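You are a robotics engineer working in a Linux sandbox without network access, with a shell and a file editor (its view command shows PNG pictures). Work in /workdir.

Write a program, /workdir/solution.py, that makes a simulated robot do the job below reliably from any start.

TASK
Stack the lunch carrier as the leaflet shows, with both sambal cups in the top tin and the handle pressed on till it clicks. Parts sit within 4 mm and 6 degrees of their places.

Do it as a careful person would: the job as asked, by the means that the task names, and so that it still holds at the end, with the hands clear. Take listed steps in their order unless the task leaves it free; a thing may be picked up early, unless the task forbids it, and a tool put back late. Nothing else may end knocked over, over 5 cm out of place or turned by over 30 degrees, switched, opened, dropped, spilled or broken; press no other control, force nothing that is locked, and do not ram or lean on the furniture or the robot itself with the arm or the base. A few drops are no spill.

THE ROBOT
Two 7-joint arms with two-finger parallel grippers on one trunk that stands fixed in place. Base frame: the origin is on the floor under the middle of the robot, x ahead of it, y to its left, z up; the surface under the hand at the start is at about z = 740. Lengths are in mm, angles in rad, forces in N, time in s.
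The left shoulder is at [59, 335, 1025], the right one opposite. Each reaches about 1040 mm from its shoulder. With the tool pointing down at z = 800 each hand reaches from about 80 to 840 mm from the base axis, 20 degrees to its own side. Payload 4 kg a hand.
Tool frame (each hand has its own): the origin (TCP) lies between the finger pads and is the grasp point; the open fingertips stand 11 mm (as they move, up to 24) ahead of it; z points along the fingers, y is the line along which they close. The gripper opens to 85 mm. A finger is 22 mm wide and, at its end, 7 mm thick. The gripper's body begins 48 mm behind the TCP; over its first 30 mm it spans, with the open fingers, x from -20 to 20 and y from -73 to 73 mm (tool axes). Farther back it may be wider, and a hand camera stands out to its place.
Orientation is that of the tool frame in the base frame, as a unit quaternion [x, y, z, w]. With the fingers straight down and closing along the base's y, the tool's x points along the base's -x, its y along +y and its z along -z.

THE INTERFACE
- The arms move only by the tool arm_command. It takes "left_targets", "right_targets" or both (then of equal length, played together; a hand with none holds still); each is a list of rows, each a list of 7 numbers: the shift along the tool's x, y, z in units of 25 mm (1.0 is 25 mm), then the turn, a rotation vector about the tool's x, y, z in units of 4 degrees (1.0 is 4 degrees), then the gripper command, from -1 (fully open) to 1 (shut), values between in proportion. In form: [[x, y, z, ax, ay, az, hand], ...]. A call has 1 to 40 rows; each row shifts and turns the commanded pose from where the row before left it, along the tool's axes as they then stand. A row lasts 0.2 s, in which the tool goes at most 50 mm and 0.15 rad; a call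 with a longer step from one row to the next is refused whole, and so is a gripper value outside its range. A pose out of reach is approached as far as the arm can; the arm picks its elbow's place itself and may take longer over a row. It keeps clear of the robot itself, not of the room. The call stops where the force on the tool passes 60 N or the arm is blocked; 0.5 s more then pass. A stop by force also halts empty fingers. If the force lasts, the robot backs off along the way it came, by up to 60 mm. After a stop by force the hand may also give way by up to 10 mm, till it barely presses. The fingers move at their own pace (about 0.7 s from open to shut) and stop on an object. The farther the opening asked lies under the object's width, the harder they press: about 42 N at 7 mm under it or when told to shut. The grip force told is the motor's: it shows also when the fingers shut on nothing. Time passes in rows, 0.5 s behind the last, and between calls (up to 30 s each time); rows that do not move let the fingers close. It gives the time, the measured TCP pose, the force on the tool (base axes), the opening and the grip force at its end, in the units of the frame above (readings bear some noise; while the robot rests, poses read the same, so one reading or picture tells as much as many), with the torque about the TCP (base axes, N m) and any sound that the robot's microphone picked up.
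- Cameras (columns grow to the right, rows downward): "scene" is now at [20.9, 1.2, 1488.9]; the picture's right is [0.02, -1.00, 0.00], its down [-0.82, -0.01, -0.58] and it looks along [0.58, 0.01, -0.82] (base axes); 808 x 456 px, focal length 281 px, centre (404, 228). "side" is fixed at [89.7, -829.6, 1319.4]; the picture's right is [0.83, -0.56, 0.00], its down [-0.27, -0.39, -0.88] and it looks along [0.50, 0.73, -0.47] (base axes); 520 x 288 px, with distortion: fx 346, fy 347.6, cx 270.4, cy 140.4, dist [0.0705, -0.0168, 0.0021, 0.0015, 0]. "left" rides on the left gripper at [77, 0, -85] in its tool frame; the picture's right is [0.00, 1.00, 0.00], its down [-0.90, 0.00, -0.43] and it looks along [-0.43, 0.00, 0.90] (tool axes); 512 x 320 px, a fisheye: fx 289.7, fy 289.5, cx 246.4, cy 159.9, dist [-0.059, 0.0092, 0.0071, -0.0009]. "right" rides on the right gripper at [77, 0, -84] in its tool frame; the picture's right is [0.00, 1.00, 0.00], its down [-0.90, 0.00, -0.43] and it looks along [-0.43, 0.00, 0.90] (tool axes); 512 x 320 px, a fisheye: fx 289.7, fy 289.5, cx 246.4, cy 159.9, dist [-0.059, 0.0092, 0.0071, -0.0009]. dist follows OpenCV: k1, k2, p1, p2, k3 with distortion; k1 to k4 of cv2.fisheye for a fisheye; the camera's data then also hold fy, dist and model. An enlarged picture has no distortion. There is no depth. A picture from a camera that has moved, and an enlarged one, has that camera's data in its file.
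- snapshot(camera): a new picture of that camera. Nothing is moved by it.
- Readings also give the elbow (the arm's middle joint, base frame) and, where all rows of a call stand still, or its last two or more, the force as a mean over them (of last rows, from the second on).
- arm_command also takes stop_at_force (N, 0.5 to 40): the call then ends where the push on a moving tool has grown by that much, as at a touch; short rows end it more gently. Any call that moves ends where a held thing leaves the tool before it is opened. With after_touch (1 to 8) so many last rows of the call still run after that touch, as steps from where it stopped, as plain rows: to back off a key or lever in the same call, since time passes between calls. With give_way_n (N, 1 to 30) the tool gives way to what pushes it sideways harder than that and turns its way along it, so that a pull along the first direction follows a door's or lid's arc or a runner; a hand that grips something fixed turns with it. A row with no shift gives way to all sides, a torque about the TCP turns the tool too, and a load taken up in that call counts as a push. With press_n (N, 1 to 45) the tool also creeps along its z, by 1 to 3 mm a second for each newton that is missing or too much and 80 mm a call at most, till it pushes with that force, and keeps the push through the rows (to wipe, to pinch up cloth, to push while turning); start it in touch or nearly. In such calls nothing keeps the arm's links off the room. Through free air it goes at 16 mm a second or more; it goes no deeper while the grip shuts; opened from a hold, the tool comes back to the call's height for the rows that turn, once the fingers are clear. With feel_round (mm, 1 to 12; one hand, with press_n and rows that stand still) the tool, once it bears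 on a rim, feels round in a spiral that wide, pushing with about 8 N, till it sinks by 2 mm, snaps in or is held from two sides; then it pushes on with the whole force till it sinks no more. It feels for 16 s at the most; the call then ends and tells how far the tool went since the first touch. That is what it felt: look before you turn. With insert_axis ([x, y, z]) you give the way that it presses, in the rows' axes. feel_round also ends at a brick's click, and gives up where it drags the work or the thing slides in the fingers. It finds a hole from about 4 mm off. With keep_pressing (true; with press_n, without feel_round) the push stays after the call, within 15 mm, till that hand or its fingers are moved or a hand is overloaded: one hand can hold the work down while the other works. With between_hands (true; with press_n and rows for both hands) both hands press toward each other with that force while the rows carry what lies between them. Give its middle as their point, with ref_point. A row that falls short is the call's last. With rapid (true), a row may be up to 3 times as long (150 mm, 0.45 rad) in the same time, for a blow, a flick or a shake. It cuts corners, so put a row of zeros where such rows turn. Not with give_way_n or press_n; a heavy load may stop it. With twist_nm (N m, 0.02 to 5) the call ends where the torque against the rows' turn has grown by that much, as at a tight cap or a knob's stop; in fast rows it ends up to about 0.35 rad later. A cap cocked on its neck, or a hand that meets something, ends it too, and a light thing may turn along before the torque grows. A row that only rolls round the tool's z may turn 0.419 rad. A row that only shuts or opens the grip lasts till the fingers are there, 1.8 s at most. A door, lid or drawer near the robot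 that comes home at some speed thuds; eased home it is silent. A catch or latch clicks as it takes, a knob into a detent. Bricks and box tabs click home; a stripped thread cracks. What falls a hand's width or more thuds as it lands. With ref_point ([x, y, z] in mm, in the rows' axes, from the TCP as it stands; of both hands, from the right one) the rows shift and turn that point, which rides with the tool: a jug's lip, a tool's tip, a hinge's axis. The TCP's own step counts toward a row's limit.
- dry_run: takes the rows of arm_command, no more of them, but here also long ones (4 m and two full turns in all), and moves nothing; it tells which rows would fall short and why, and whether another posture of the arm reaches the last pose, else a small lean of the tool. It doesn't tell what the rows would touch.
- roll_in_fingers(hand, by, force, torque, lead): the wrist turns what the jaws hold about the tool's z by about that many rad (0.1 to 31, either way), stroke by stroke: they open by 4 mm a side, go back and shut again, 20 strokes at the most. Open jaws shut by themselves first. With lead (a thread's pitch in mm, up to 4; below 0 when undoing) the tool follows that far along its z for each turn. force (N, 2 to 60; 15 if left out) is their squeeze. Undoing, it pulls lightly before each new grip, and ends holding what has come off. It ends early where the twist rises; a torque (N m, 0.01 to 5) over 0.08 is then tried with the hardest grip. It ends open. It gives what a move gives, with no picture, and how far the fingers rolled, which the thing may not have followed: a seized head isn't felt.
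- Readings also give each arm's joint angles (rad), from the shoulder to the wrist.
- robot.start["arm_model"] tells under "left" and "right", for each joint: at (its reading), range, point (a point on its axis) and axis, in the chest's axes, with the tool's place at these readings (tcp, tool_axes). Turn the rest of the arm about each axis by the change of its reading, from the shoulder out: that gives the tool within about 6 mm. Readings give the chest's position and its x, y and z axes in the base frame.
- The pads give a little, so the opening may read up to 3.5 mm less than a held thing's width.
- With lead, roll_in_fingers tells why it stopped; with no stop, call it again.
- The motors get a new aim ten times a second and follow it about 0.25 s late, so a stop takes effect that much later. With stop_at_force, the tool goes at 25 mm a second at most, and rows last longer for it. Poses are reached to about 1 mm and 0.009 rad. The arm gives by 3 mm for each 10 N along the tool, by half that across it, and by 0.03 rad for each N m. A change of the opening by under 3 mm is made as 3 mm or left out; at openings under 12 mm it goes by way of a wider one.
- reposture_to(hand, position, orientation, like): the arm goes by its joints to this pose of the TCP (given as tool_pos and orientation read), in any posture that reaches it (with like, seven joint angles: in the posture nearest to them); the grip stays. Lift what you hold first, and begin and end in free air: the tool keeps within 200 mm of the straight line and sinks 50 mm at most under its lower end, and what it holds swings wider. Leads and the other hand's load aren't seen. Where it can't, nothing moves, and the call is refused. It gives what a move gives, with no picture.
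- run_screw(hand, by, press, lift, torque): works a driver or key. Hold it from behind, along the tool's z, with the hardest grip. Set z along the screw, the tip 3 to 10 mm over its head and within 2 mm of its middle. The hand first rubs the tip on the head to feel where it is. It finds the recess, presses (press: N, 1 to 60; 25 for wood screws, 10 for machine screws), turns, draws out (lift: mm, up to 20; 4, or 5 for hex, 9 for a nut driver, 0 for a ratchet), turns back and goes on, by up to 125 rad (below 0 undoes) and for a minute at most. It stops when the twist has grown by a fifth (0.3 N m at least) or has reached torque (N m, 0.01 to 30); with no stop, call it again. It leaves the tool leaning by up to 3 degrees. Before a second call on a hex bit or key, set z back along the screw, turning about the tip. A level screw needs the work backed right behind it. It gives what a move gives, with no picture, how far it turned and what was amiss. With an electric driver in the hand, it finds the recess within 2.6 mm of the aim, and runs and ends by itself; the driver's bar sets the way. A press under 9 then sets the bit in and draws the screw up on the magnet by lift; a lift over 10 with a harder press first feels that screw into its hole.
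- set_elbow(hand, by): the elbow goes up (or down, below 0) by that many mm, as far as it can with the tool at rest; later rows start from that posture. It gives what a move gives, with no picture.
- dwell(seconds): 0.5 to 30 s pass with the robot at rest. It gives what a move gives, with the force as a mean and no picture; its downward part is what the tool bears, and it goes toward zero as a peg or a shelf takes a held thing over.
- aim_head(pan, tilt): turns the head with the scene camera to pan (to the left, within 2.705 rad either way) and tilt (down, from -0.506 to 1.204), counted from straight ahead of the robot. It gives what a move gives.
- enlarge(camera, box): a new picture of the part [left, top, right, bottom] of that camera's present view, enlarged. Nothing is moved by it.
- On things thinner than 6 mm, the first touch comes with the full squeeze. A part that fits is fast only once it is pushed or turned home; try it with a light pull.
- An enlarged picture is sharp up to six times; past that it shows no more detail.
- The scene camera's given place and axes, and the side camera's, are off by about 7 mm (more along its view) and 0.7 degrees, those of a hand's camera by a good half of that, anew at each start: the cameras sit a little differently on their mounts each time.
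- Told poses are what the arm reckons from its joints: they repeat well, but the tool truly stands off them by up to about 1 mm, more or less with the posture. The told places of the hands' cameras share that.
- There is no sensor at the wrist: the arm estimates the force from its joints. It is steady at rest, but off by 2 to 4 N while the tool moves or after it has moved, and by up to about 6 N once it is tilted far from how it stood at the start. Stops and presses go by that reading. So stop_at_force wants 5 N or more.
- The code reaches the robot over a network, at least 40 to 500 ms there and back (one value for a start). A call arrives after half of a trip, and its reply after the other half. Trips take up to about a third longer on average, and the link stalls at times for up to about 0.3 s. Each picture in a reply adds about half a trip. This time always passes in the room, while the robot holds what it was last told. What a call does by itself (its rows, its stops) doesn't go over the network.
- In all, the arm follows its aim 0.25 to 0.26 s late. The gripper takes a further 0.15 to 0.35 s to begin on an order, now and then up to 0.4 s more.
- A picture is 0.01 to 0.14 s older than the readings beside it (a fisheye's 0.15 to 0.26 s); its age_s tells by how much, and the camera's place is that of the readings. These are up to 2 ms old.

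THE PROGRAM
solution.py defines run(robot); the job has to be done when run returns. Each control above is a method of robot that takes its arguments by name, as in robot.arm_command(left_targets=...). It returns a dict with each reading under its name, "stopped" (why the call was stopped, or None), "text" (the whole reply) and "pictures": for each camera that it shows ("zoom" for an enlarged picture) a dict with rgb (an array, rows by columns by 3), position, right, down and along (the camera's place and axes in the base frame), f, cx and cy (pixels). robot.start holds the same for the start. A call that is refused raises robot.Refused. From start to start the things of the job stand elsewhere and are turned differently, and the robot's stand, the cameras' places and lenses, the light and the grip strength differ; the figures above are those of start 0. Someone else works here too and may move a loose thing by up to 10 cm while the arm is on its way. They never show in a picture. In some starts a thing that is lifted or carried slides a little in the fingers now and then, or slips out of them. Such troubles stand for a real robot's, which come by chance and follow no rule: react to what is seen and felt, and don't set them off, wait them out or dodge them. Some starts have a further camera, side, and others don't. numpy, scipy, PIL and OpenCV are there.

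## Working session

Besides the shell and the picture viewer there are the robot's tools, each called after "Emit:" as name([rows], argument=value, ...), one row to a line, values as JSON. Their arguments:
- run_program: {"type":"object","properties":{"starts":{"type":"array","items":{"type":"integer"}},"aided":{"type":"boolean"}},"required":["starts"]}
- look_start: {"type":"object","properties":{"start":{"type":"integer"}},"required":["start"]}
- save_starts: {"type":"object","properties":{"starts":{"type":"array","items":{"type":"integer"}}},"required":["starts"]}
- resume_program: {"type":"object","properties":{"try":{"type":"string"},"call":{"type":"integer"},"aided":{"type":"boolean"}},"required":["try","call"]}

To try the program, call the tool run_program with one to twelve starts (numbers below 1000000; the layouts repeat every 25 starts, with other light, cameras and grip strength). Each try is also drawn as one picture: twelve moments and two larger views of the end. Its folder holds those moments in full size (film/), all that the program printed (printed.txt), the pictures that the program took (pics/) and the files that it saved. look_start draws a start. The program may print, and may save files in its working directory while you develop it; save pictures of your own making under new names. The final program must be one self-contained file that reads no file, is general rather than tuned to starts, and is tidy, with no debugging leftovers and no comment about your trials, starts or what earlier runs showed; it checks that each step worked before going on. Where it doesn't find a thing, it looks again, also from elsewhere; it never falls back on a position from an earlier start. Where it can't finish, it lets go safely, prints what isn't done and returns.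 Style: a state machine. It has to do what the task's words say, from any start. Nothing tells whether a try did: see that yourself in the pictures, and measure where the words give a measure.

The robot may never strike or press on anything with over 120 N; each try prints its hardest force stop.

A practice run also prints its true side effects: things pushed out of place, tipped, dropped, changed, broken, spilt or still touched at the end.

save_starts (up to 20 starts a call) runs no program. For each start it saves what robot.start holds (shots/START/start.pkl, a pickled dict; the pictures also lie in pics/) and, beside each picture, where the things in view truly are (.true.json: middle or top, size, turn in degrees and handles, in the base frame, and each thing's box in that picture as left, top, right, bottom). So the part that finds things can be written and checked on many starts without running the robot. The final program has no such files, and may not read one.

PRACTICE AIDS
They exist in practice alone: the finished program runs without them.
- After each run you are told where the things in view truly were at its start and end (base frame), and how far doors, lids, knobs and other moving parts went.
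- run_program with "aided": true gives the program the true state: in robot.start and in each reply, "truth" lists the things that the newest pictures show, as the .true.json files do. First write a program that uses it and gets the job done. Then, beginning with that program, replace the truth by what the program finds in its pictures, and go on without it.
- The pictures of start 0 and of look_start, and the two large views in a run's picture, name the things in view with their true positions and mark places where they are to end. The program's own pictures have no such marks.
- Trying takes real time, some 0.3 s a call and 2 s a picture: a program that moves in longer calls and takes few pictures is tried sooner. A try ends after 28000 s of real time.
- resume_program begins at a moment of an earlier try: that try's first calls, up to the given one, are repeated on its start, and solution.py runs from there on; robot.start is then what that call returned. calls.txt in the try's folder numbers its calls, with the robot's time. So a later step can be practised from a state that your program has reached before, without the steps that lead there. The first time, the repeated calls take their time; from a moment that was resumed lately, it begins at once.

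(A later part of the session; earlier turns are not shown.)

```bash
cd /workdir; cat dev/p2_vision.py
```

```text
# ---------------------------------------------------------------- shapes of the parts
# An edge set has one row for each point on an edge: its position, then the edge's direction.

def circle(radius, z, count):
    points = ring(radius, z, count)
    return np.c_[points, -points[:, 1] / radius, points[:, 0] / radius, np.zeros(count)]


def drum(radius, bottom, top, eye, count):
    """The outline of a drum seen from above: the far part of its top edge, and the near part of its bottom edge."""
    edges = circle(radius, top, count)
    near = edges[:, :2] @ eye[:2] > radius ** 2
    if bottom is None:
        return edges[~near]
    edges[near, 2] = bottom
    return edges


def polyline(points, step):
    rows = []
    for a, b in itertools.pairwise(np.array(points, float)):
        length = np.linalg.norm(b - a)
        count = max(1, round(length / step))
        t = (np.arange(count)[:, None] + 0.5) / count
        rows.append(np.c_[a + t * (b - a), np.tile((b - a) / length, (count, 1))])
    return np.vstack(rows)


def rectangle(x0, x1, y, z, step):
    return polyline([(x0, -y, z), (x1, -y, z), (x1, y, z), (x0, y, z), (x0, -y, z)], step)


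def rod(a, b, radius, eye, step):
    """The two outlines of a round rod as seen from the eye."""
    a, b = np.array(a, float), np.array(b, float)
    aside = np.cross(b - a, eye - a)
    aside *= radius / np.linalg.norm(aside)
    return np.vstack([polyline([a + s, b + s], step) for s in (aside, -aside)])


def grip_end(side, eye):
    """The outline of one of the bevelled ends of the handle's grip, but for its middle, where the wire is."""
    ahead = (side * eye[0] - GRIP_HALF) / np.hypot(*eye[1:])
    x, radius = (GRIP_HALF, 5.5) if abs(ahead) < 0.93 else (GRIP_HALF - 2, GRIP_R - 0.35)
    a = np.arctan2(eye[2], eye[1]) + np.pi * (ahead > 0) + np.radians(np.r_[-55:-19:5, 20:56:5])
    return np.c_[np.full(len(a), side * x), radius * np.cos(a), radius * np.sin(a), 0 * a, -np.sin(a), np.cos(a)]


def both_ends(edges):
    return np.vstack([edges, edges * (-1, 1, 1, -1, 1, 1)])


def edges_of(shape, eye):
    if shape == "rim":
        return np.vstack([circle(TIN_R, 0, 72), circle(TIN_INNER, 0, 72)])
    if shape == "lugs":
        outside = [(TIN_R + 1, -10), (LUG_END, -10), (LUG_END, 10), (TIN_R + 1, 10)]
        return both_ends(np.vstack([polyline([(*p, LUG_TOP) for p in outside], 2),
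                                    polyline([(*p, LUG_BOTTOM) for p in outside], 5),
                                    rectangle(POST_X - 2.7, POST_X + 2.7, 7.2, LUG_TOP, 2)]))
    if shape == "base":
        return np.vstack([circle(BASE_R, BASE_TOP, 72), circle(BASE_R - 5, BASE_TOP, 48)])
    if shape == "posts":
        return both_ends(np.vstack([polyline([(POST_X + x, y, 10), (POST_X + x, y, POST_TOP - 9)], 7)
                                    for x, y in itertools.product((-POST_HALF, POST_HALF), (-6, 6))]))
    if shape == "tips":
        tapers = [polyline([(POST_X + x, 2 * y, POST_TOP), (POST_X + x, 6 * y, POST_TOP - 9),
                            (POST_X + x, 6 * y, POST_TOP - 30)], 2)
                  for x, y in itertools.product((-POST_HALF, POST_HALF), (-1, 1))]
        return both_ends(np.vstack([rectangle(POST_X - POST_HALF, POST_X + POST_HALF, 2, POST_TOP, 0.6), *tapers]))
    if shape == "cup":
        return np.vstack([drum(CUP_R, -4.5, -1.2, eye, 64), circle(19, -CUP_H, 36)])
    if shape == "lid":
        return np.vstack([drum(LID_R, -2.4, 0, eye, 96), drum(KNOB_R - 0.6, None, KNOB_H - 1.5, eye, 40),
                          rod((0, 0, 13), (0, 0, 21), KNOB_R - 0.35, eye, 1.5)])
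    bar, inner = BAR_UNDER + 3, LUG_END - 11
    wire = np.array([(37.5, 0, 0), (40, 0, 0), (43.5, 0, -0.8), (46, 0, -3), (47, 0, -6), (51.45, 0, -33)])
    return np.vstack([
        *(polyline([(-inner, y, z), (inner, y, z)], 5) for y in (-10, 10) for z in (BAR_UNDER, bar)),
        both_ends(np.vstack([rectangle(inner, LUG_END, 10, SOCKET_END, 2.5),
                             *(polyline([(x, y, z), (x, y, SOCKET_END)], 2.5)
                               for x, z in ((inner, BAR_UNDER), (LUG_END, bar)) for y in (-10, 10))])),
        *(rod(a, b, 1.95, eye, 2.5 if b[2] < -10 else 0.7)
          for side in (1, -1) for a, b in itertools.pairwise(wire * (side, 1, 1))),
        grip_end(1, eye), grip_end(-1, eye),
        rod((5 - GRIP_HALF, 0, 0), (GRIP_HALF - 5, 0, 0), GRIP_R - 0.35, eye, 3)])


SHAPES = {"tin": ("rim", "lugs"), "frame": ("base", "posts", "tips"), "cup": ("cup",), "lid": ("lid",),
          "handle": ("handle",)}


def inside(kind, points):
    """Which points lie inside a part or, where kind is an opening in mm, inside the gripper."""
    x, y, z = np.abs(points[..., 0]), np.abs(points[..., 1]), points[..., 2]
    r = np.hypot(x, y)

    def within(value, low, high):
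        return (value > low + 0.2) & (value < high - 0.2)

    if kind == "tin":
        slot = (np.abs(x - POST_X) < 2.9) & (y < 7.4)
        return (within(z, -TIN_H, 0) & (r < TIN_R - 0.5) & ((r > TIN_INNER + 0.3) | (z < -22))
                | within(z, LUG_BOTTOM, LUG_TOP) & within(x, TIN_INNER, LUG_END) & (y < 9.8) & ~slot)
    if kind == "frame":
        half = np.minimum(6, 2 + (POST_TOP - z) * 4 / 9)
        return within(x - POST_X, -POST_HALF, POST_HALF) & (y < half - 0.2) & within(z, 0, POST_TOP)
    if kind == "cup":
        return within(z, -CUP_H, -1.2) & (r < np.where(z > -4.5, CUP_R - 0.2, 18.8))
    if kind == "lid":
        return within(z, -2.4, 0) & (r < LID_R - 0.3) | within(z, -1, KNOB_H - 1.5) & (r < KNOB_R - 1)
    if kind == "handle":
        bottom = np.where(x > LUG_END - 10.8, SOCKET_END, BAR_UNDER)
        return ((x < LUG_END - 0.2) & (y < 9.8) & within(z, bottom, BAR_UNDER + 3)
                | (x < GRIP_HALF - 0.3) & (np.hypot(y, z) < np.minimum(GRIP_R - 0.8, GRIP_HALF + 5 - x)))
    back, aside = tip_ahead(kind) - z, y - kind / 2
    inward = np.minimum(-0.5, np.maximum(45 - back, 7.5 - kind / 2))
    return ((x < 12.5) & within(back, -1.5, 42) & within(aside, -0.5, 16)
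            | (x < 21) & within(back, 33, 130) & within(aside, inward, back - 10) & (y < 76)
            | (x < 22) & within(z, -130, -44) & (y < 45))


# ---------------------------------------------------------------- pictures

def camera_pose(picture):
    T = np.eye(4)
    T[:3] = np.c_[picture["right"], picture["down"], picture["along"], picture["position"]]
    return T


class View:
    """An undistorted picture, its edges, and the solids that may hide things in it."""

    def __init__(self, picture, correction=np.eye(4), solids=()):
        self.told = camera_pose(picture)
        self.camera = self.told @ correction
        self.solids = list(solids)
        self.focal, self.centre = picture["f"], np.array([picture["cx"], picture["cy"]]) - 0.5
        self.colour = cv2.GaussianBlur(np.log(picture["rgb"].astype(np.float32) + 15), (0, 0), 0.9)
        self.size = np.array(self.colour.shape[1::-1])
        self.usual = np.percentile(self.colour.mean(axis=2), 40)
        slope = (cv2.Sobel(self.colour, cv2.CV_32F, 1, 0) + 1j * cv2.Sobel(self.colour, cv2.CV_32F, 0, 1)) / 8
        # Squaring doubles the angle, so an edge counts whichever of its sides is the brighter.
        doubled = (slope ** 2).mean(axis=2)
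        self.strong = max(0.045, 3.5 * np.sqrt(np.median(np.abs(doubled))))
        self.hints = {}
        self.edges = {0: (doubled / (np.abs(doubled) + self.strong ** 2)).astype(np.complex64)}

    def project(self, points, camera=None):
        camera = self.camera if camera is None else camera
        local = (points - camera[:3, 3]) @ camera[:3, :3]
        return local[..., :2] / np.maximum(local[..., 2:], 1) * self.focal + self.centre

    def shows(self, pixels, border=3):
        return np.all((pixels >= border) & (pixels < self.size - border - 1), axis=-1)

    def frames(self, T, kind):
        """Whether most of a part lies within the picture."""
        return self.shows(self.project(apply(T, ring(CUP_R if kind == "cup" else TIN_R, 0)))).mean() > 0.8

    def scale(self, point):
        """Pixels to the mm at a point."""
        return self.focal / max(30.0, (point - self.camera[:3, 3]) @ self.camera[:3, 2])

    def visible(self, points, solids):
        ray = self.camera[:3, 3] - points
        length = np.linalg.norm(ray, axis=1, keepdims=True)
        steps = np.minimum(np.r_[np.arange(0.6, 20, 0.8), np.arange(20, 330, 2.5)], length - 15)
        marched = points[:, None] + steps[..., None] * (ray / length)[:, None]
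        seen = self.shows(self.project(points))
        for kind, T in self.solids + solids:
            seen &= ~inside(kind, apply(inverse(T), marched)).any(axis=1)
        return seen

    def blurred(self, pixels):
        level = max(0, round(2 * np.log2(max(pixels, 0.1) / 0.7)))
        if level not in self.edges:
            pair = cv2.GaussianBlur(self.edges[0].view(np.float32).reshape(*self.size[::-1], 2), (0, 0),
                                    0.7 * 2 ** (level / 2))
            self.edges[level] = pair.view(np.complex64)[..., 0] * np.float32(2 ** (level / 4))
        return self.edges[level]

    def score(self, candidates, edges, blur):
        """For each candidate pose, how well the edge set lies on the picture's edges."""
        local = (inverse(self.camera) @ candidates).astype(np.float32)
        edges = edges.astype(np.float32)
        at = local[:, :3, :3] @ edges[:, :3].T + local[:, :3, 3:]
        along = local[:, :3, :3] @ edges[:, 3:].T
        depth = np.maximum(at[:, 2], 1)
        u, v = at[:, 0] / depth, at[:, 1] / depth
        normal = (along[:, 1] - v * along[:, 2]) - 1j * (along[:, 0] - u * along[:, 2])
        u = np.rint(u * self.focal + self.centre[0]).astype(int)
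        v = np.rint(v * self.focal + self.centre[1]).astype(int)
        shown = (u >= 0) & (u < self.size[0]) & (v >= 0) & (v < self.size[1])
        field = self.blurred(blur * self.focal / float(np.median(depth[:, 0])))[v * shown, u * shown]
        return ((field * np.conj(normal) ** 2).real / (np.abs(normal) ** 2 + 1e-6) * shown).sum(axis=1)

    def match(self, T, edges, reach):
        """For each edge point, the picture's edge next to it: its place, normal and strength."""
        points = apply(T, edges[:, :3])
        pixels = self.project(points)
        along = self.project(points + edges[:, 3:] @ T[:3, :3].T) - pixels
        along /= np.linalg.norm(along, axis=1, keepdims=True) + 1e-9
        normal = along[:, ::-1] * (-1, 1)
        half = max(2.0, reach * self.scale(points.mean(axis=0)))
        offsets = np.arange(-np.ceil(half) - 1.5, np.ceil(half) + 1.6, 0.5)
        grid = (pixels[:, None, None] + offsets[:, None, None] * normal[:, None, None]
                + np.array([-1.5, 0, 1.5])[:, None] * along[:, None, None])
        profile = np.stack([map_coordinates(self.colour[..., c], [grid[..., 1], grid[..., 0]], order=1,
                                            mode="nearest").mean(axis=2) for c in range(3)])
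        slope = np.sqrt(((profile[..., 2:] - profile[..., :-2]) ** 2).mean(axis=0))
        before, middle, after, offsets = slope[:, :-2], slope[:, 1:-1], slope[:, 2:], offsets[2:-2]
        strength = middle ** 2 / (middle ** 2 + self.strong ** 2) * (middle >= before) * (middle > after)
        pick = np.arange(len(edges)), np.argmax(strength * np.exp(-(offsets / half) ** 2), axis=1)
        finer = (after - before)[pick] / np.maximum((2 * middle - before - after)[pick], 1e-6) / 4
        shift = offsets[pick[1]] + np.clip(finer, -0.25, 0.25)
        return pixels + shift[:, None] * normal, normal, strength[pick]

    def paint(self, points):
        """The colours at these points: brightness over the picture's, log red/green, log blue/green."""
        pixels = np.clip(np.rint(self.project(points)).astype(int), 0, self.size - 1)
        red, green, blue = np.moveaxis(self.colour[pixels[..., 1], pixels[..., 0]], -1, 0)
        return np.stack([(red + green + blue) / 3 - self.usual, np.minimum(red - green, 1.3), blue - green], axis=-1)


Fit = namedtuple("Fit", "pose support matches")
# The support that a hand's picture has to give each kind of part, and that which leaves no doubt.
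ENOUGH = {"tin": 0.7, "frame": 0.55, "cup": 0.65, "lid": 0.52, "handle": 0.6}
SURE = 0.85


def sightings(views, kind, T, shapes=None, riders=()):
    """For each view, the edges of a part that it should show; riders are solids that go with the part."""
    result = []
    for view in views:
        eye = apply(inverse(T), view.camera[:3, 3])
        edges = np.vstack([edges_of(shape, eye) if isinstance(shape, str) else shape
                           for shape in shapes or SHAPES[kind]])
        edges = edges[view.visible(apply(T, edges[:, :3]), [(kind, T)] + [(sort, T @ at) for sort, at in riders])]
        if len(edges) >= 8:
            result.append((view, edges))
    return result


def search(seen, T, spread, count=2500):
    """The pose near T that fits best, by ever finer random trials; spread is as for pose()."""
    random = np.random.default_rng(0)
    spread = np.array(spread, float)
    size = max(np.linalg.norm(edges[:, :3], axis=1).mean() for _, edges in seen)
    blur = max(spread[:3].max(), np.radians(spread[3:].max()) * min(size, 70)) / 6
    trials = np.vstack([np.zeros(6), random.uniform(-1, 1, (count, 6)) * spread])
    jitter = spread / 4
    while True:
        score = sum(view.score(T @ poses(trials), edges[::1 + len(edges) // 300], blur) for view, edges in seen)
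        best = trials[np.argsort(-score)[:30]]
        if blur < 0.3:
            return T @ pose(*best[0])
        trials = np.vstack([best, np.repeat(best, 20, axis=0) + random.normal(size=(600, 6)) * jitter])
        trials = np.clip(trials, -1.3 * spread, 1.3 * spread)
        blur, jitter = blur * 0.65, jitter * 0.6


def misfit(matches, T):
    """The weighted distances, in pixels, of the model's edges from those matched to them."""
    return np.concatenate([((view.project(apply(T, points)) - found) * normal).sum(axis=1) * strength
                           for view, points, found, normal, strength in matches])


def polish(seen, T, spread):
    """Settles the pose on the nearest edges; support is the share of edge points that found one."""
    free = np.array(spread) > 0
    slack = np.array(spread, float)[free]

    def moved(x):
        step = np.zeros(6)
        step[free] = x
        return T @ pose(*step)

    x = np.zeros(free.sum())
    for reach in (1.0, 0.7, 0.5):
        matches = [(view, edges[:, :3], *view.match(moved(x), edges, reach)) for view, edges in seen]
        x = least_squares(lambda x: np.r_[misfit(matches, moved(x)), 2 * x / slack], x,
                          loss="cauchy", f_scale=0.8, max_nfev=8).x
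    strength = np.concatenate([match[4] for match in matches])
    close = np.abs(misfit(matches, moved(x))) < strength * np.concatenate(
        [np.full(len(edges), max(1.2, 0.4 * view.scale(apply(T, edges[0, :3])))) for view, edges in seen])
    return Fit(moved(x), float(np.mean(close & (strength > 0.3))), matches)


def best_fit(fits, good=SURE):
    """The first of these fits that is good, else the best; a later one has to be clearly better."""
    best = None
    for found in fits:
        if best is None or found.support > best.support + 0.03:
            best = found
        if best.support > good:
            break
    return best


def fit(views, kind, T, spread, shapes=None, count=2500, riders=()):
    """Finds a part within spread of T. Rings within rings mislead a search over heights, so it goes in layers."""
    layer = np.minimum(spread, (np.inf, np.inf, 5, np.inf, np.inf, np.inf))

    def fit_from(start):
        seen = sightings(views, kind, start, shapes, riders)
        if seen:
            start = search(seen, start, layer, count)
            seen = sightings(views, kind, start, shapes, riders)
        return polish(seen, start, layer) if seen else Fit(T, 0.0, [])

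    return best_fit(fit_from(T @ pose(z=dz)) for dz in sorted(7 * np.arange(-(spread[2] // 7), spread[2] // 7 + 1), key=abs))


# ---------------------------------------------------------------- finding the parts

def disc(radius, z):
    return np.vstack([ring(radius * share, z, 16) for share in (0.45, 0.75, 1)])


# Places on each kind of part, and the colours that each part has there, as View.paint gives them.
PATCHES = {
    "tin": (np.vstack([ring(TIN_R + 0.3, z, 32) for z in (-14, -22, -30)] + [ring(TIN_INNER - 0.3, -9, 32)]),
            disc(38, -18)),
    "frame": (disc(50, BASE_TOP),),
    "lid": (disc(50, 0.2)[16:], disc(6, KNOB_H)),
    "cup": (disc(15, 0), ring(CUP_R - 1.8, -14, 24)),
    "handle": (corners(np.linspace(-28, 28, 15), (GRIP_R, -GRIP_R), (0,)),),
}
COLOURS = {
    "green": ((-0.1, -0.29, -0.5), (1.0, 0.04, -0.1)),
    "yellow": ((0.0, 0.28, -1.22), (-0.2, -0.35, -0.85)),
    "blue": ((-0.25, -0.13, 0.33), (0.4, 0.42, -0.68)),
    "pink": ((0.15, 0.75, 0.0), (0.2, 0.75, -0.5)),
    "cream": ((0.65, 0.13, -0.25), (0.8, 0.1, -0.21)),
    "frame": ((0.8, 0.05, -0.1),),
    "lid": ((1.05, 0.03, -0.1), (-0.7, 0.1, -0.15)),
    "cup": ((1.0, 0.14, -0.12), (-0.75, 1.2, -0.25)),
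    "handle": ((-0.35, 0.12, -0.09),),
}
GOOD_COLOUR = 0.42


def discord(view, name, T):
    """How far the colours at a pose are from those of the named part."""
    kind, worst = kind_of(name), []
    for patch, colour in zip(PATCHES[kind], COLOURS[name.split()[0]]):
        points = apply(T, patch)
        points = points[view.visible(points, [(kind, T)])]
        if len(points) >= 4:
            worst.append(np.linalg.norm((np.median(view.paint(points), axis=0) - colour) * (0.4, 1, 1)))
    return max(worst, default=np.inf)


def lacks_knob(view, name, T):
    """Tells an open tin from the lid, which is as wide but has a dark knob on a bright plate."""
    if name != "lid":
        return False
    plate, knob = (np.median(view.paint(apply(T, patch))[:, 0]) for patch in PATCHES["lid"])
    return plate - knob < 0.7


def sketch(kind):
    """A few edges of a part on the table that show from anywhere above, and the turns in which to try them."""
    if kind != "handle":
        radius, z = {"tin": (TIN_R - 1.5, 0), "frame": (BASE_R, BASE_TOP), "lid": (LID_R, 0), "cup": (CUP_R, 0)}[kind]
        return circle(radius, z, 32), [pose()]
    bar, inner = BAR_UNDER + 1.5, LUG_END - 11
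    half = np.vstack([polyline([(0, 10, bar), (LUG_END, 10, bar)], 18),
                      polyline([(LUG_END, 10, bar), (LUG_END, 10, SOCKET_END), (inner, 10, SOCKET_END), (inner, 10, bar)], 9),
                      polyline([(GRIP_HALF, 0, 0), (46.5, 0, -4), (51.5, 0, -33)], 9),
                      *(polyline([(0, 2, z), (GRIP_HALF, 2, z)], 18) for z in (-GRIP_R, GRIP_R))])
    return both_ends(half), [pose(heading=heading, roll=93) for heading in range(0, 360, 10)]


def hints(view, kind, level):
    """Poses at that height where a part of this kind may be, the likeliest first."""
    if (kind, level) not in view.hints:
        xs, ys = np.arange(250, 1000, 4), np.arange(-780, 781, 4)
        places = np.stack(np.meshgrid(xs, ys, [level], indexing="ij"), axis=-1)[:, :, 0].astype(float)
        shown = view.shows(view.project(places), 0)
        edges, turns = sketch(kind)
        scores = np.zeros((len(turns), *shown.shape), np.float32)
        for score, turn in zip(scores, turns if shown.any() else ()):
            candidates = np.tile(turn, (shown.sum(), 1, 1))
            candidates[:, :3, 3] = places[shown]
            score[shown] = view.score(candidates, edges, 2.0)
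        score, best = scores.max(axis=0), scores.argmax(axis=0)
        peaks = np.argwhere((score == maximum_filter(score, 7)) & (score > 0))
        peaks = sorted(map(tuple, peaks), key=lambda peak: -score[peak])[:40 if kind == "cup" else 16]
        view.hints[kind, level] = [pose(*places[peak]) @ turns[best[peak]] for peak in peaks]
    return view.hints[kind, level]


def turned(view, kind, T):
    """The pose of a tin or the frame at T, turned so that its lugs or uprights lie best on the picture's edges."""
    steps, best = poses(np.c_[np.zeros((30, 3)), np.arange(-14, 16), np.zeros((30, 2))]), []
    for heading in range(0, 180, 30):
        start = T @ pose(heading=heading)
        for _, edges in sightings([view], kind, start, SHAPES[kind][1:2]):
            edges = edges[::1 + len(edges) // 90]
            score = view.score(start @ steps, edges, 1) / len(edges)
            best.append((score.max(), start @ steps[score.argmax()]))
    return max(best, key=lambda pair: pair[0], default=(0, T))[1]


def find(view, name, level):
    """All poses at that height where the picture shows such a part, each with how well it does."""
    kind, result = kind_of(name), []
    for T in hints(view, kind, level):
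        if discord(view, name, T) > GOOD_COLOUR + 0.2 * (kind == "handle"):
            continue
        found = fit([view], kind, T, (6, 0, 6, 0, 6, 0) if kind == "handle" else (6, 6, 0, 0, 0, 0), SHAPES[kind][:1], 250)
        if kind in ("tin", "frame"):
            found = fit([view], kind, turned(view, kind, found.pose), (3, 3, 0, 5, 0, 0), count=300)
        off = discord(view, name, found.pose)
        if found.support > (0.65 if kind == "handle" else 0.5) and off < GOOD_COLOUR and view.frames(found.pose, kind):
            result.append((found.support - off, found.pose))
    return result


def find_leaflet(view):
    """Cylinders that cover the leaflet: a wide white sheet that rises from the table, leaning back."""
    xs, ys = np.arange(560, 1000, 5), np.arange(-600, 601, 5)
    places = np.stack(np.meshgrid(xs, ys, [TABLE], indexing="ij"), axis=-1)[:, :, 0]
    off = np.linalg.norm((view.paint(places) - (0.95, 0.04, -0.08)) * (0.3, 1, 1), axis=-1)
    white = ((off < 0.33) & view.shows(view.project(places))).astype(np.uint8)
    white = cv2.morphologyEx(white, cv2.MORPH_CLOSE, np.ones((1, 3)))
    white = cv2.morphologyEx(white, cv2.MORPH_OPEN, np.ones((1, 37)), borderValue=0)
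    foot = np.where(white.sum(axis=0) > 5, xs[white.argmax(axis=0)], np.nan)
    cylinders = set()
    for i in range(4, len(ys) - 4, 7):
        slope = (foot[i + 4] - foot[i - 4]) / 40
        if abs(slope) < 0.5:
            cylinders |= {(foot[i] + back, ys[i] - slope * back, 30, TABLE + min(270, 2.2 * back))
                          for back in (22, 50, 85, 125, 165) if foot[i] + back < 1030}
    return cylinders
```

```bash
cd /workdir; sed -n 1,330p dev/p3_job.py
```

```text
# ---------------------------------------------------------------- the job

class Job:
    """The state machine. Each state is a method that returns the next state, or raises Setback."""

    PATIENCE = 8    # setbacks with one part before the job is given up
    # How far a part may sit off in the fingers, as for pose(); the pads fix it along the line on which they close.
    PLAY = {"tin": (18, 18, 18, 18, 18, 18), "cup": (18, 2, 18, 0, 18, 1.5), "lid": (18, 2, 18, 0, 18, 1.5),
            "handle": (18, 18, 3, 18, 1.5, 18)}

    def __init__(self, robot):
        self.link = Link(robot)
        self.hands = [Hand(self.link, "left"), Hand(self.link, "right")]
        self.world = World()
        self.scene = None                   # the scene camera's whole picture
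        self.scene_correction = np.eye(4)
        self.landmarks = []                 # places as the scene camera told them, and as a hand measured them
        self.first_leaflet = set()
        self.anchor = None                  # the frame's pose when a hand last measured it
        self.frame_measured = False
        self.plan = None
        self.held = None                    # the pose of the held part in the tool's frame
        self.lost_at = None                 # where the part in work was let go, or looked for in vain
        self.handled = None                 # the part that was in a hand last
        self.swept = False
        self.clicked = False
        self.setbacks = Counter()           # for each part
        self.tries = Counter()              # for each step of the present hold

    def run(self):
        state = self.begin
        while state:
            try:
                state = state()
            except Setback as setback:
                print(f"{self.name or 'end'}, {state.__name__}: {setback}")
                self.setbacks[self.name] += 1
                if state in (self.give_up, self.finish):
                    break
                self.frame_measured &= state not in (self.align, self.thread, self.seat)
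                state = self.recover if self.setbacks[self.name] <= self.PATIENCE else self.give_up
        left = [name for name in ORDER if name not in self.world.stacked]
        print("Not done: " + ", ".join(left) if left else "The lunch carrier is stacked and its handle has clicked.")

    # ------------------------------------------------------------ what is in work

    @property
    def name(self):
        """The part in work."""
        return next((name for name in ORDER if name not in self.world.stacked), None)

    @property
    def kind(self):
        return kind_of(self.name)

    @property
    def hand(self):
        return self.plan.hand

    @property
    def grasp(self):
        """The planned grasp, or the one that the picture showed."""
        return self.plan.grasp if self.held is None else self.plan.grasp._replace(tool=inverse(self.held))

    @property
    def part(self):
        """The pose of the held part."""
        return self.hand.pose @ self.held

    def loaded(self, hand):
        return self.held is not None and hand is self.hand

    def free_hands(self):
        """The hands that hold nothing, the one used last first."""
        hands = sorted(self.hands, key=lambda hand: not (self.plan and hand is self.hand))
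        return [hand for hand in hands if not self.loaded(hand)]

    def unseen(self):
        world = self.world
        return set(ORDER) - set(world.loose) - set(world.stacked) | ({"frame"} if world.frame is None else set())

    def still_holds(self):
        return abs(self.hand.width - self.plan.grasp.width) < (2.3 if self.kind in ("tin", "cup") else 4)

    # ------------------------------------------------------------ moving

    def way_to(self, hand, target, margin=0, tight=False):
        if self.loaded(hand):
            body = self.world.carried(self.name, self.grasp)
        else:
            body = gripper_outline(max(hand.opening, hand.width))
        return self.world.route(hand, hand.joints, hand.pose, target, body, self.world.obstacles(margin=margin), tight)

    def go(self, hand, target, wary=False):
        """Goes to the target over everything in the way; if wary, and able, also over where the frame may be moved."""
        for other in self.hands:
            if other is not hand and gap(other.pose, other.home)[0] > 30:
                self.park(other)
        way = wary and self.way_to(hand, target, 100) or self.way_to(hand, target) or self.way_to(hand, target, tight=True)
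        if not way:
            raise Setback(f"no way for the {hand.side} arm")
        hand.travel(way[0], 30 if self.loaded(hand) else 42)

    def park(self, hand):
        """Brings the hand out of the scene camera's view, and an empty hand's arm into its usual posture."""
        if self.loaded(hand):
            upright = pose(*hand.home[:3, 3], heading_of(hand.home), *vector(hand.pose)[4:])
            way = self.way_to(hand, upright) or self.kind != "tin" and self.way_to(hand, hand.home)
            return hand.travel(way[0], 30) if way else self.rise(hand)
        if gap(hand.pose, hand.home)[0] > 10:
            way = self.way_to(hand, hand.home)
            hand.travel(way[0]) if way else self.rise(hand)
        if hand.home_joints is None:
            hand.home_joints = hand.joints
        if np.abs(hand.joints - hand.home_joints).max() > 0.7 or gap(hand.pose, hand.home)[0] > 30:
            self.link.call("reposture_to", hand=hand.side, position=hand.home[:3, 3].tolist(),
                           orientation=Rotation.from_matrix(hand.home[:3, :3]).as_quat().tolist(),
                           like=hand.home_joints.tolist())

    def rise(self, hand):
        """Goes up and toward the parking place, without turning, till the hand is well over everything."""
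        start = hand.pose
        for share in (0, 0.25, 0.5, 0.75):
            target = start.copy()
            target[:3, 3] += share * (hand.home[:3, 3] - start[:3, 3])
            target[2, 3] = max(start[2, 3], TABLE + POST_TOP + (170 if is_level(start) else 130))
            way = self.way_to(hand, target)
            if way:
                return hand.travel(way[0], 30)
        raise Setback(f"no way up for the {hand.side} arm")

    def hover_over(self, hands, target, offset, headings):
        """Brings one of the hands to where it looks down on the target; returns that hand."""
        for hand in hands:
            turns = sorted(headings, key=lambda heading: abs(wrap(heading - heading_of(hand.pose))))
            for heading in turns:
                T = self.world.vantage(hand, pose(heading=heading, roll=180), target, offset)
                if hand.chain.awkwardness(T) < 0.9 and self.way_to(hand, T):
                    hand.opening = 85.0
                    self.go(hand, T)
                    return hand
        raise Setback("no hand can get a look at it")

    def put(self, target, speed=12.0):
        """Brings the held part to a pose in free air, and corrects what the arm misses."""
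        for _ in range(3):
            self.hand.move(target @ inverse(self.held), speed)
            off = vector(inverse(target) @ self.part)
            if np.all(np.abs(wrap(off)) < (0.4, 0.9, 1.5, 0.6, 1, 1)):
                break

    def lower(self, target, force, speed=5.0):
        """Lowers the held part till it touches; returns how far over the target it came to rest."""
        self.hand.feel(target @ inverse(self.held), force, speed)
        if not self.still_holds():
            raise Setback("it left the fingers")
        return self.part[2, 3] - target[2, 3]

    def let_go(self):
        """Opens the fingers and draws them clear of the part."""
        hand = self.hand
        self.lost_at, self.handled, self.held = hand.pose[:2, 3], self.name, None
        hand.grip(self.plan.grasp.release)
        hand.move(backed(hand.pose), 12)

    # ------------------------------------------------------------ seeing

    def note_parts(self, views, carrier):
        """Notes where the pictures show the loose parts and, if asked, the carrier; returns the names of those seen."""
        world, taken, seen = self.world, [], set()
        wanted = [name for name in ORDER if name not in world.stacked and (name != self.name or self.held is None)]
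        levels = {name.split()[0]: resting(name, 0, 0)[2, 3] for name in wanted}
        top, at = world.top()
        if carrier:
            levels[top] = TABLE + at[2, 3]
        finds = [(quality, sort, T) for sort, level in levels.items() for view in views
                 for quality, T in find(view, sort, level) if self.plausible(view, T, sort == top)]
        for _, sort, T in sorted(finds, key=lambda found: -found[0]):
            names = [name for name in wanted + [top] if name.split()[0] == sort and name not in seen]
            radius = CUP_R if sort == "cup" else 20 if sort == "handle" else TIN_R
            if not names or any(np.linalg.norm(T[:2, 3] - at) < 0.8 * (radius + other) for at, other in taken):
                continue
            name = min(names, key=lambda name: gap(world.loose[name], T)[0] if name in world.loose else 1000)
            seen.add(name)
            taken.append((T[:2, 3], radius))
            if name == top:
                self.note_carrier(top, T)
            else:
                world.loose[name] = T
                world.known_table.append(T[:2, 3])
        return seen

    def plausible(self, view, T, is_carrier):
        """The carrier is never far from where it was measured, and nothing is seen through its top."""
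        if self.anchor is None:
            return True
        if is_carrier:
            return np.linalg.norm(T[:2, 3] - self.anchor[:2, 3]) < 170
        top = (self.world.frame @ self.world.top()[1])[:3, 3]
        return np.linalg.norm(view.project(T[:3, 3]) - view.project(top)) > 35 * view.scale(top)

    def note_carrier(self, top, T):
        """Compares a rough sighting of the carrier's top part with the frame's pose so far."""
        old = self.world.frame
        heading = heading_of(old if top == "lid" else T)
        if (not self.frame_measured or np.linalg.norm(T[:2, 3] - old[:2, 3]) > 15
                or abs(wrap(heading - heading_of(old), 180)) > 15):
            self.world.frame, self.frame_measured = self.like_anchor(resting("frame", *T[:2, 3], heading)), False

    def like_anchor(self, frame):
        """The frame's two ends are alike; this keeps which is which."""
        flipped = self.anchor is not None and abs(wrap(heading_of(frame) - heading_of(self.anchor))) > 90
        return frame @ pose(heading=180 * flipped)

    def fit_top(self, views, frame, spread, turn):
        """Finds the frame's pose by the carrier's top part."""
        top, at = self.world.top()
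        spreads = spread, spread, 3 if top == "lid" else 1.2, turn * (top != "lid"), 0, 0
        found = fit(views, kind_of(top), frame @ at, spreads, riders=self.world.solids(inverse(at)))
        return found._replace(pose=standing(found.pose @ inverse(at)))

    def fit_tips(self, views, frame, spreads):
        """Refines the frame's pose by the tips of its uprights."""
        found = fit(views, "frame", frame, spreads, ["tips"], 1200, self.world.solids(np.eye(4)))
        return found._replace(pose=standing(found.pose))

    def view_carrier(self):
        """A picture of the carrier from above."""
        frame = self.world.frame
        hand = self.hover_over(self.free_hands(), apply(frame, [0, 0, POST_TOP]), (28, 0, 72),
                               heading_of(frame) + np.arange(0, 360, 45))
        return hand.view(apply(frame, np.vstack([ring(80, POST_TOP), ring(70, 0)])))

    def measure_carrier(self, view):
        """Measures the frame, and how its top part sits in it; returns whether the picture shows both."""
        world, (name, at) = self.world, self.world.top()
        best = Fit(None, 0.5, [])
        for heading, spread, turn in [(0, 5, 3)] + [(heading, 20, 15) for heading in (0, 30, -30, 60, -60, 90)]:
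            top = self.fit_top([view], world.frame @ pose(heading=heading), spread, turn)
            if top.support > ENOUGH[kind_of(name)] and not lacks_knob(view, name, top.pose @ at):
                spreads = 3, 3, 1.5, turn if name == "lid" else 2.5, 0, 0
                tips = top if world.tips_covered() else self.fit_tips([view], top.pose, spreads)
                if tips.support > best.support:
                    best, top_pose = tips, top.pose @ at
                if best.support > 0.68:
                    break
        if best.pose is None:
            return False
        world.frame = self.anchor = self.like_anchor(best.pose)
        self.frame_measured = True
        if name in world.stacked:
            sits = vector(inverse(world.frame) @ top_pose)
            world.stacked[name] = pose(*sits[:3], wrap(sits[3], 180))
        return True

    def measure_part(self, T, spread):
        """Measures the loose part in work, which the hand looks at."""
        name, kind, world = self.name, self.kind, self.world
        turn = spread * (kind in ("tin", "handle"))
        view = self.hand.view(apply(T, outline_of(kind) * 1.1), world.solids(world.frame))
        if world.on_carrier(T):
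            found = fit([view], kind, T, (spread, spread, 5, turn, 5, 5))
        else:
            spreads = (spread, 1, spread, 0, turn, 0) if kind == "handle" else (spread, spread, 2, turn, 0, 0)
            found = fit([view], kind, T, spreads)
            found = found._replace(pose=resting(name, *found.pose[:2, 3], heading_of(found.pose)))
        if found.support < ENOUGH[kind] or lacks_knob(view, name, found.pose):
            self.lost_at = world.loose.pop(name)[:2, 3]
            raise Setback("it is not where it was last seen")
        world.loose[name] = found.pose
        return found.pose

    def view_held(self, more=()):
        """A picture of the held part, and of more points."""
        return self.hand.view(np.vstack([apply(self.part, outline_of(self.kind)), *more]))

    def measure_held(self, views):
        """Measures how the part sits in the fingers."""
        best = best_fit(fit(views, self.kind, self.part, np.minimum(spread, self.PLAY[self.kind]))
                        for spread in (2, 4, 10, 18))
        if best.support < ENOUGH[self.kind]:
            raise Setback("it is not seen in the fingers")
        self.held = inverse(self.hand.pose) @ best.pose

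    # ------------------------------------------------------------ states: finding the things

    def begin(self):
        self.link.call("aim_head", pan=0, tilt=0.9)
        return self.survey

    def survey(self):
        """Looks over both halves of the table with the scene camera."""
        world = self.world
        for hand in self.hands:
            self.park(hand)
        if self.scene is None:
            self.scene = self.link.call("snapshot", camera="scene")["pictures"]["scene"]
        whole = View(self.scene)
        halves = [whole.project(corners((280, 1000), (-130 * sign, 740 * sign), (TABLE, TABLE + 50))) for sign in (1, -1)]
        views = [View(self.link.enlarge("scene", self.scene, pixels), self.scene_correction) for pixels in halves]
        if len(world.stacked) < 3:
            leaflet = find_leaflet(views[0]) | find_leaflet(views[1])
            world.leaflet = self.first_leaflet | leaflet
            if self.frame_measured and not self.first_leaflet:
                self.first_leaflet = leaflet
        self.note_parts(views, carrier=True)
        if world.frame is None or not self.swept and self.unseen():
            return self.sweep
        self.swept = True
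        if self.held is None and self.name not in world.loose:
            return self.inspect if self.handled == self.name else self.sweep
        if self.held is None and self.lost_at is not None:
            if np.linalg.norm(world.loose[self.name][:2, 3] - self.lost_at) < 10:
                return self.sweep
        return self.prepare

    def sweep(self):
        """Looks over the table with the hands' cameras, from where the part in work was lost outward."""
        world, start = self.world, (500, 0) if self.lost_at is None else self.lost_at
        spots = corners((500, 740), (-470, -150, 150, 470), (TABLE,))
        missing, self.swept = self.unseen() | {self.name}, True
        for spot in sorted(spots, key=lambda spot: np.linalg.norm(spot[:2] - start)):
            hands = sorted(self.hands, key=lambda hand: -hand.sign * spot[1])
            try:
                hand = self.hover_over(hands, spot, (-20, 0, 310), range(0, 360, 45))
            except Setback:
                continue
            missing -= self.note_parts([hand.view(apply(pose(*spot), ring(330, 0)))], carrier="frame" in missing)
```

```bash
cd /workdir; sed -n 330,640p dev/p3_job.py
```

```text
            missing -= self.note_parts([hand.view(apply(pose(*spot), ring(330, 0)))], carrier="frame" in missing)
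            if not missing:
                break
        if world.frame is None or self.name not in world.loose:
            raise Setback("it is not to be seen on the table" if self.name in missing else "the frame is not to be seen")
        return self.prepare

    def prepare(self):
        self.lost_at = None
        if not all(hand.calibrated for hand in self.hands):
            return self.calibrate
        return self.choose if self.frame_measured else self.measure

    def calibrate(self):
        """Finds how a hand's camera truly sits, from three views of a tin that stands on the table."""
        hand, world = next(hand for hand in self.hands if not hand.calibrated), self.world

        def bother(name):
            at = world.loose[name][:2, 3]
            return np.linalg.norm(at - (500, 300 * hand.sign)) + 2 * max(0, 260 - np.linalg.norm(at - world.frame[:2, 3]))

        tins = sorted((name for name in TINS if name in world.loose), key=bother)
        name = tins[self.setbacks[self.name] // 2 % len(tins)]
        rough = tin = world.loose[name]
        away = tin[:3, 3] - hand.chain.shoulder
        sights = []
        for turn, offset in ((-90, (40, 0, 140)), (0, (30, 0, 250)), (90, (40, 0, 140))):
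            heading = np.degrees(np.arctan2(away[1], away[0])) + turn * hand.sign
            self.hover_over([hand], tin[:3, 3], offset, [heading])
            view = hand.view(apply(tin, ring(90, 0)))
            found = fit([view], "tin", tin, (20 if sights else 36, 20 if sights else 36, 21, 10, 1, 1), count=4000)
            found = fit([view], "tin", found.pose, (2, 2, 4, 2, 3, 3))
            if found.support < SURE - 0.07:
                raise Setback(f"the {name} tin is not where it was last seen")
            sights.append((view.told, inverse(view.camera) @ found.pose))
            tin = resting(name, *found.pose[:2, 3], heading_of(found.pose))

        def residuals(x):
            true = inverse(tin @ pose(x[6], x[7], 0, x[8]))
            offs = [wrap(vector(true @ told @ pose(*x[:6]) @ seen)) for told, seen in sights]
            return np.r_[(np.array(offs) / (0.4, 0.4, 0.7, 0.4, 0.6, 0.6)).ravel(), x[:6] / (3, 3, 6, 0.35, 0.35, 0.35)]

        solution = least_squares(residuals, np.zeros(9))
        if np.abs(solution.fun).max() > 6:
            raise Setback(f"the views of the {name} tin disagree")
        hand.correction, hand.calibrated = pose(*solution.x[:6]), True
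        world.loose[name] = tin @ pose(*solution.x[6:8], 0, solution.x[8])
        self.landmarks.append((rough[:3, 3], world.loose[name][:3, 3]))
        return self.prepare

    def measure(self):
        """Measures the carrier; the first time, it also puts the scene camera right by what the hands measured."""
        rough = self.world.frame
        if not self.measure_carrier(self.view_carrier()):
            raise Setback("the carrier is not where it was last seen")
        if not self.landmarks:
            return self.choose
        told, true = np.array(self.landmarks + [(rough[:3, 3], self.world.frame[:3, 3])]).transpose(1, 0, 2)
        camera = camera_pose(self.scene)

        def bearings(points, x):
            local = apply(inverse(camera @ pose(*x)), points)
            return local[:, :2] / local[:, 2:]

        def residuals(x):
            return np.r_[400 * (bearings(true, x) - bearings(told, np.zeros(6))).ravel(), x / (6, 6, 12, 0.7, 0.7, 0.7)]

        self.scene_correction = pose(*least_squares(residuals, np.zeros(6), loss="soft_l1").x)
        self.landmarks = []
        return self.survey

    # ------------------------------------------------------------ states: one part

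    def choose(self):
        """Plans the next move of the part in work. A hold that has failed twice is given up for a new one."""
        world, name = self.world, self.name
        if self.held is not None:
            self.tries["carry"] += 1
            plan = self.tries["carry"] == 1 and world.plan_held(self.hand, name, self.grasp, world.ends(name))
            self.plan = plan or self.way_to_table()
            return self.carry
        for hand in self.hands:
            self.park(hand)
        part = world.loose[name]
        plan = world.plan(self.hands, name, part, world.ends(name)) or world.plan_relay(self.hands, name, part)
        if not plan:
            raise Setback("no arm can bring it to the carrier")
        self.plan, self.tries = plan, Counter()
        world.note_attempt(name, plan)
        return self.look

    def way_to_table(self):
        for ends in self.world.free_spots(self.name):
            plan = self.world.plan_held(self.hand, self.name, self.grasp, ends, relay=True)
            if plan:
                return plan
        raise Setback("no free spot to set it down")

    def pick_pose(self):
        return self.world.loose[self.name] @ pose(heading=self.plan.turn) @ self.plan.grasp.tool

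    def look(self):
        """Measures the part from afar, and once more from just over it."""
        hand, part = self.hand, self.world.loose[self.name]
        hand.opening = self.plan.grasp.opening
        self.go(hand, self.world.look_pose(hand, self.name, part, self.pick_pose()))
        part = self.measure_part(part, 14)
        self.go(hand, backed(self.pick_pose()))
        self.measure_part(part, 4)
        return self.take

    def take(self):
        """Goes down, shuts the fingers, lifts the part a little and sees how it sits."""
        hand, pick = self.hand, self.pick_pose()
        hand.move(backed(pick), 12)
        if hand.feel(pick, 7) and gap(hand.pose, pick)[0] > 4:
            raise Setback("the fingers touched something on their way to it")
        hand.grip(self.plan.grasp.squeeze)
        if not self.still_holds():
            raise Setback(f"the fingers shut to {hand.width:.0f} mm")
        self.held = inverse(hand.pose) @ self.world.loose.pop(self.name) @ pose(heading=self.plan.turn)
        hand.move(raised(hand.pose, 20), 8)
        self.measure_held([self.view_held()])
        return self.carry

    def carry(self):
        over = self.world.hover(self.name, self.plan.end, self.plan.relay)
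        self.go(self.hand, over @ self.grasp.tool, wary=not self.plan.relay)
        if not self.still_holds():
            raise Setback("it left the fingers")
        return self.set_down if self.plan.relay else self.align

    def set_down(self):
        """Sets the part on the table, to be taken anew."""
        with suppress(Setback):
            self.measure_held([self.view_held()])
        self.put(raised(self.plan.end, 25))
        if self.lower(raised(self.plan.end, -2), 6) > 8:
            raise Setback("it met something over the table")
        self.world.loose[self.name] = self.plan.end
        self.let_go()
        self.lost_at = None
        return self.survey

    def align(self):
        """Sees the held part and the carrier in the same pictures, and brings the part over its place."""
        hand, world = self.hand, self.world
        seat, threads = inverse(world.frame) @ self.plan.end, self.kind in ("tin", "handle")
        if self.kind == "lid":
            toward_camera = (hand.pose @ hand.mount)[:2, 3] - self.part[:2, 3]
            aside = pose(*toward_camera * -45 / np.linalg.norm(toward_camera)) @ hand.pose
            if hand.chain.follow(hand.joints, line(hand.pose, aside), tight=True):
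                hand.move(aside, 12)
        views = [self.view_held([] if self.kind == "tin" else [apply(world.frame @ world.top()[1], ring(TIN_R, 0))])]
        if threads:
            tips = apply(world.frame, corners((-POST_X, POST_X), (0,), (POST_TOP,)))
            tip = tips[np.argmax(apply(inverse(hand.pose), tips)[:, 0])]
            views.append(hand.view(tip + corners((-4, 4), (-4, 4), (-15, 45))))
        self.measure_held(views)
        for view in views:
            view.solids.append((self.kind, self.part))
        found = best_fit((self.fit_top(views[:1], world.frame, spread, 0) for spread in (4, 14)), 0.75)
        seen = found.support > 0.5 and gap(found.pose, world.frame)[0] < 5
        if seen and self.kind == "tin":
            found = self.fit_tips(views[1:], found.pose, (3, 3, 0, 0, 0, 0))
        elif seen and self.kind == "handle":
            # From the side, a picture shows well only how far out a tip stands.
            found = self.fit_tips(views[1:], world.frame, (4, 0.7, 3, 0, 0, 0))
        if not seen or found.support < 0.5:
            raise Setback("the carrier is not where it was last seen")
        world.frame = found.pose
        self.plan = self.plan._replace(end=world.frame @ seat)
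        self.put(world.hover(self.name, self.plan.end, False))
        return self.thread if threads else self.seat

    def thread(self):
        """Lowers both slots or sockets over the tips of the uprights, and sees that they went in."""
        mouth = LUG_BOTTOM if self.kind == "tin" else SOCKET_END
        touching = raised(self.plan.end, TABLE + POST_TOP - mouth - self.plan.end[2, 3])
        if self.kind == "tin" and self.lower(raised(touching, 12), 6) > 4:
            raise Setback("it met an upright with its bottom")
        self.put(raised(touching, 4), 5)
        before = self.held
        short = self.lower(raised(touching, -7), 6, 2.5)
        self.measure_held([self.view_held()])
        if short > 3 or max(gap(before, self.held)) > 2.5:
            self.hand.move(raised(self.hand.pose, 20), 8)
            self.tries["thread"] += 1
            if self.tries["thread"] % 3 == 0:
                raise Setback("it does not go over the uprights")
            self.put(self.world.hover(self.name, self.plan.end, False))
            return self.align
        self.held = before
        return self.seat

    def seat(self):
        """Lowers the part onto its place."""
        end = self.plan.end
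        if self.part[2, 3] > end[2, 3] + 20 and self.lower(raised(end, 10), 8) < 3:
            self.put(raised(end, 8), 5)
        short = self.lower(raised(end, -2.5), 7, 2.5) - 2.5
        if short > 4.5:
            raise Setback(f"it sticks {short:.0f} mm over its place")
        if short < -1.8 and self.lower(raised(end, -8), 7, 2) < 2:
            raise Setback("it finds nothing to rest on")
        if self.name == TINS[0]:
            return self.pull_nearer
        return self.press if self.kind == "handle" else self.release

    def pull_nearer(self):
        """Slides a frame that stands almost out of reach a little nearer, by the first tin."""
        frame = self.world.handier_frame(self.hands)
        if frame is not None:
            end = frame @ inverse(self.world.frame) @ self.plan.end
            if self.hand.chain.follow(self.hand.joints, line(self.hand.pose, end @ inverse(self.held))):
                self.hand.move(raised(end, 1) @ inverse(self.held), 4)
                self.plan = self.plan._replace(end=end)
                self.world.frame, self.frame_measured = frame, False
        return self.release

    def press(self):
        """Presses the handle down, harder each time, once more after it has clicked, and takes the load off again."""
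        hand, start = self.hand, self.hand.pose
        self.link.heard, depth = "", 9
        for _ in range(7):
            last, pressed = "snap" in self.link.heard, raised(start, -depth)
            if hand.send(hand.rows(line(hand.pose, pressed), 3) + hand.still(3)):
                break
            force = hand.reading("contact_force")[2]
            hand.send(hand.rows(line(pressed, start), 3))
            if last or force > 52:
                break
            depth += 2 if force > 42 else 4
        self.clicked = self.clicked or "snap" in self.link.heard
        return self.release

    def release(self):
        self.let_go()
        return self.inspect

    def inspect(self):
        """Looks at the carrier and sees whether the part in work sits in its place."""
        world, name, kind = self.world, self.name, self.kind
        world.stacked[name] = world.place(name)
        try:
            if kind == "handle" and is_level(self.hand.pose):
                view, seen = self.hand.view(apply(world.frame @ seat_of(name), outline_of(kind))), True
            else:
                view = self.view_carrier()
                seen = self.measure_carrier(view)
        finally:
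            del world.stacked[name]
        if not (seen or self.measure_carrier(view) or kind in ("tin", "lid") and self.frame_measured):
            self.frame_measured = False
            raise Setback("the carrier is not where it was last seen")
        view.solids += world.solids(world.frame)
        place, turn = world.frame @ world.place(name), kind in ("tin", "handle")
        spreads = [(3, 3, 3, 3 * turn, 1, 1), (10, 10, 14, 8 * turn, 8, 8)]
        if kind == "tin":
            spreads.append((6, 6, POST_TOP - world.place(name)[2, 3] + 21, 4, 8, 8))
        found = best_fit((fit([view], kind, place, spread) for spread in spreads), ENOUGH[kind] + 0.07)
        if found.support < ENOUGH[kind] or lacks_knob(view, name, found.pose):
            print(f"{name}, inspect: it is not seen in the carrier")
            return self.sweep
        off, self.lost_at = inverse(place) @ found.pose, None
        if np.linalg.norm(off[:2, 3]) > 3.5 or not -6 < off[2, 3] < 3.3 or tilt_of(off) > (10 if kind == "cup" else 4):
            world.loose[name] = found.pose
            raise Setback(f"it sits {np.linalg.norm(off[:3, 3]):.1f} mm and {tilt_of(off):.0f} degrees off its place")
        if kind == "handle" and not self.clicked:
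            world.loose[name] = found.pose
            raise Setback("it has not clicked")
        world.stacked[name] = world.place(name) @ pose(*off[:2, 3], 0, heading_of(off))
        return self.survey if self.name else self.finish

    # ------------------------------------------------------------ states: ending and setbacks

    def finish(self):
        for hand in self.hands:
            self.park(hand)
        return None

    def recover(self):
        """Opens fingers that have shut on nothing, and looks at everything anew."""
        if self.plan and self.hand.opening == self.plan.grasp.squeeze and (self.held is None or not self.still_holds()):
            self.let_go()
        return self.survey

    def give_up(self):
        """Sets down what is held and parks the hands."""
        if self.held is not None:
            if self.still_holds():
                self.plan = self.way_to_table()
                self.go(self.hand, self.world.hover(self.name, self.plan.end, True) @ self.grasp.tool)
                self.lower(raised(self.plan.end, -2), 6)
            self.let_go()
        return self.finish


def run(robot):
    Job(robot).run()
```

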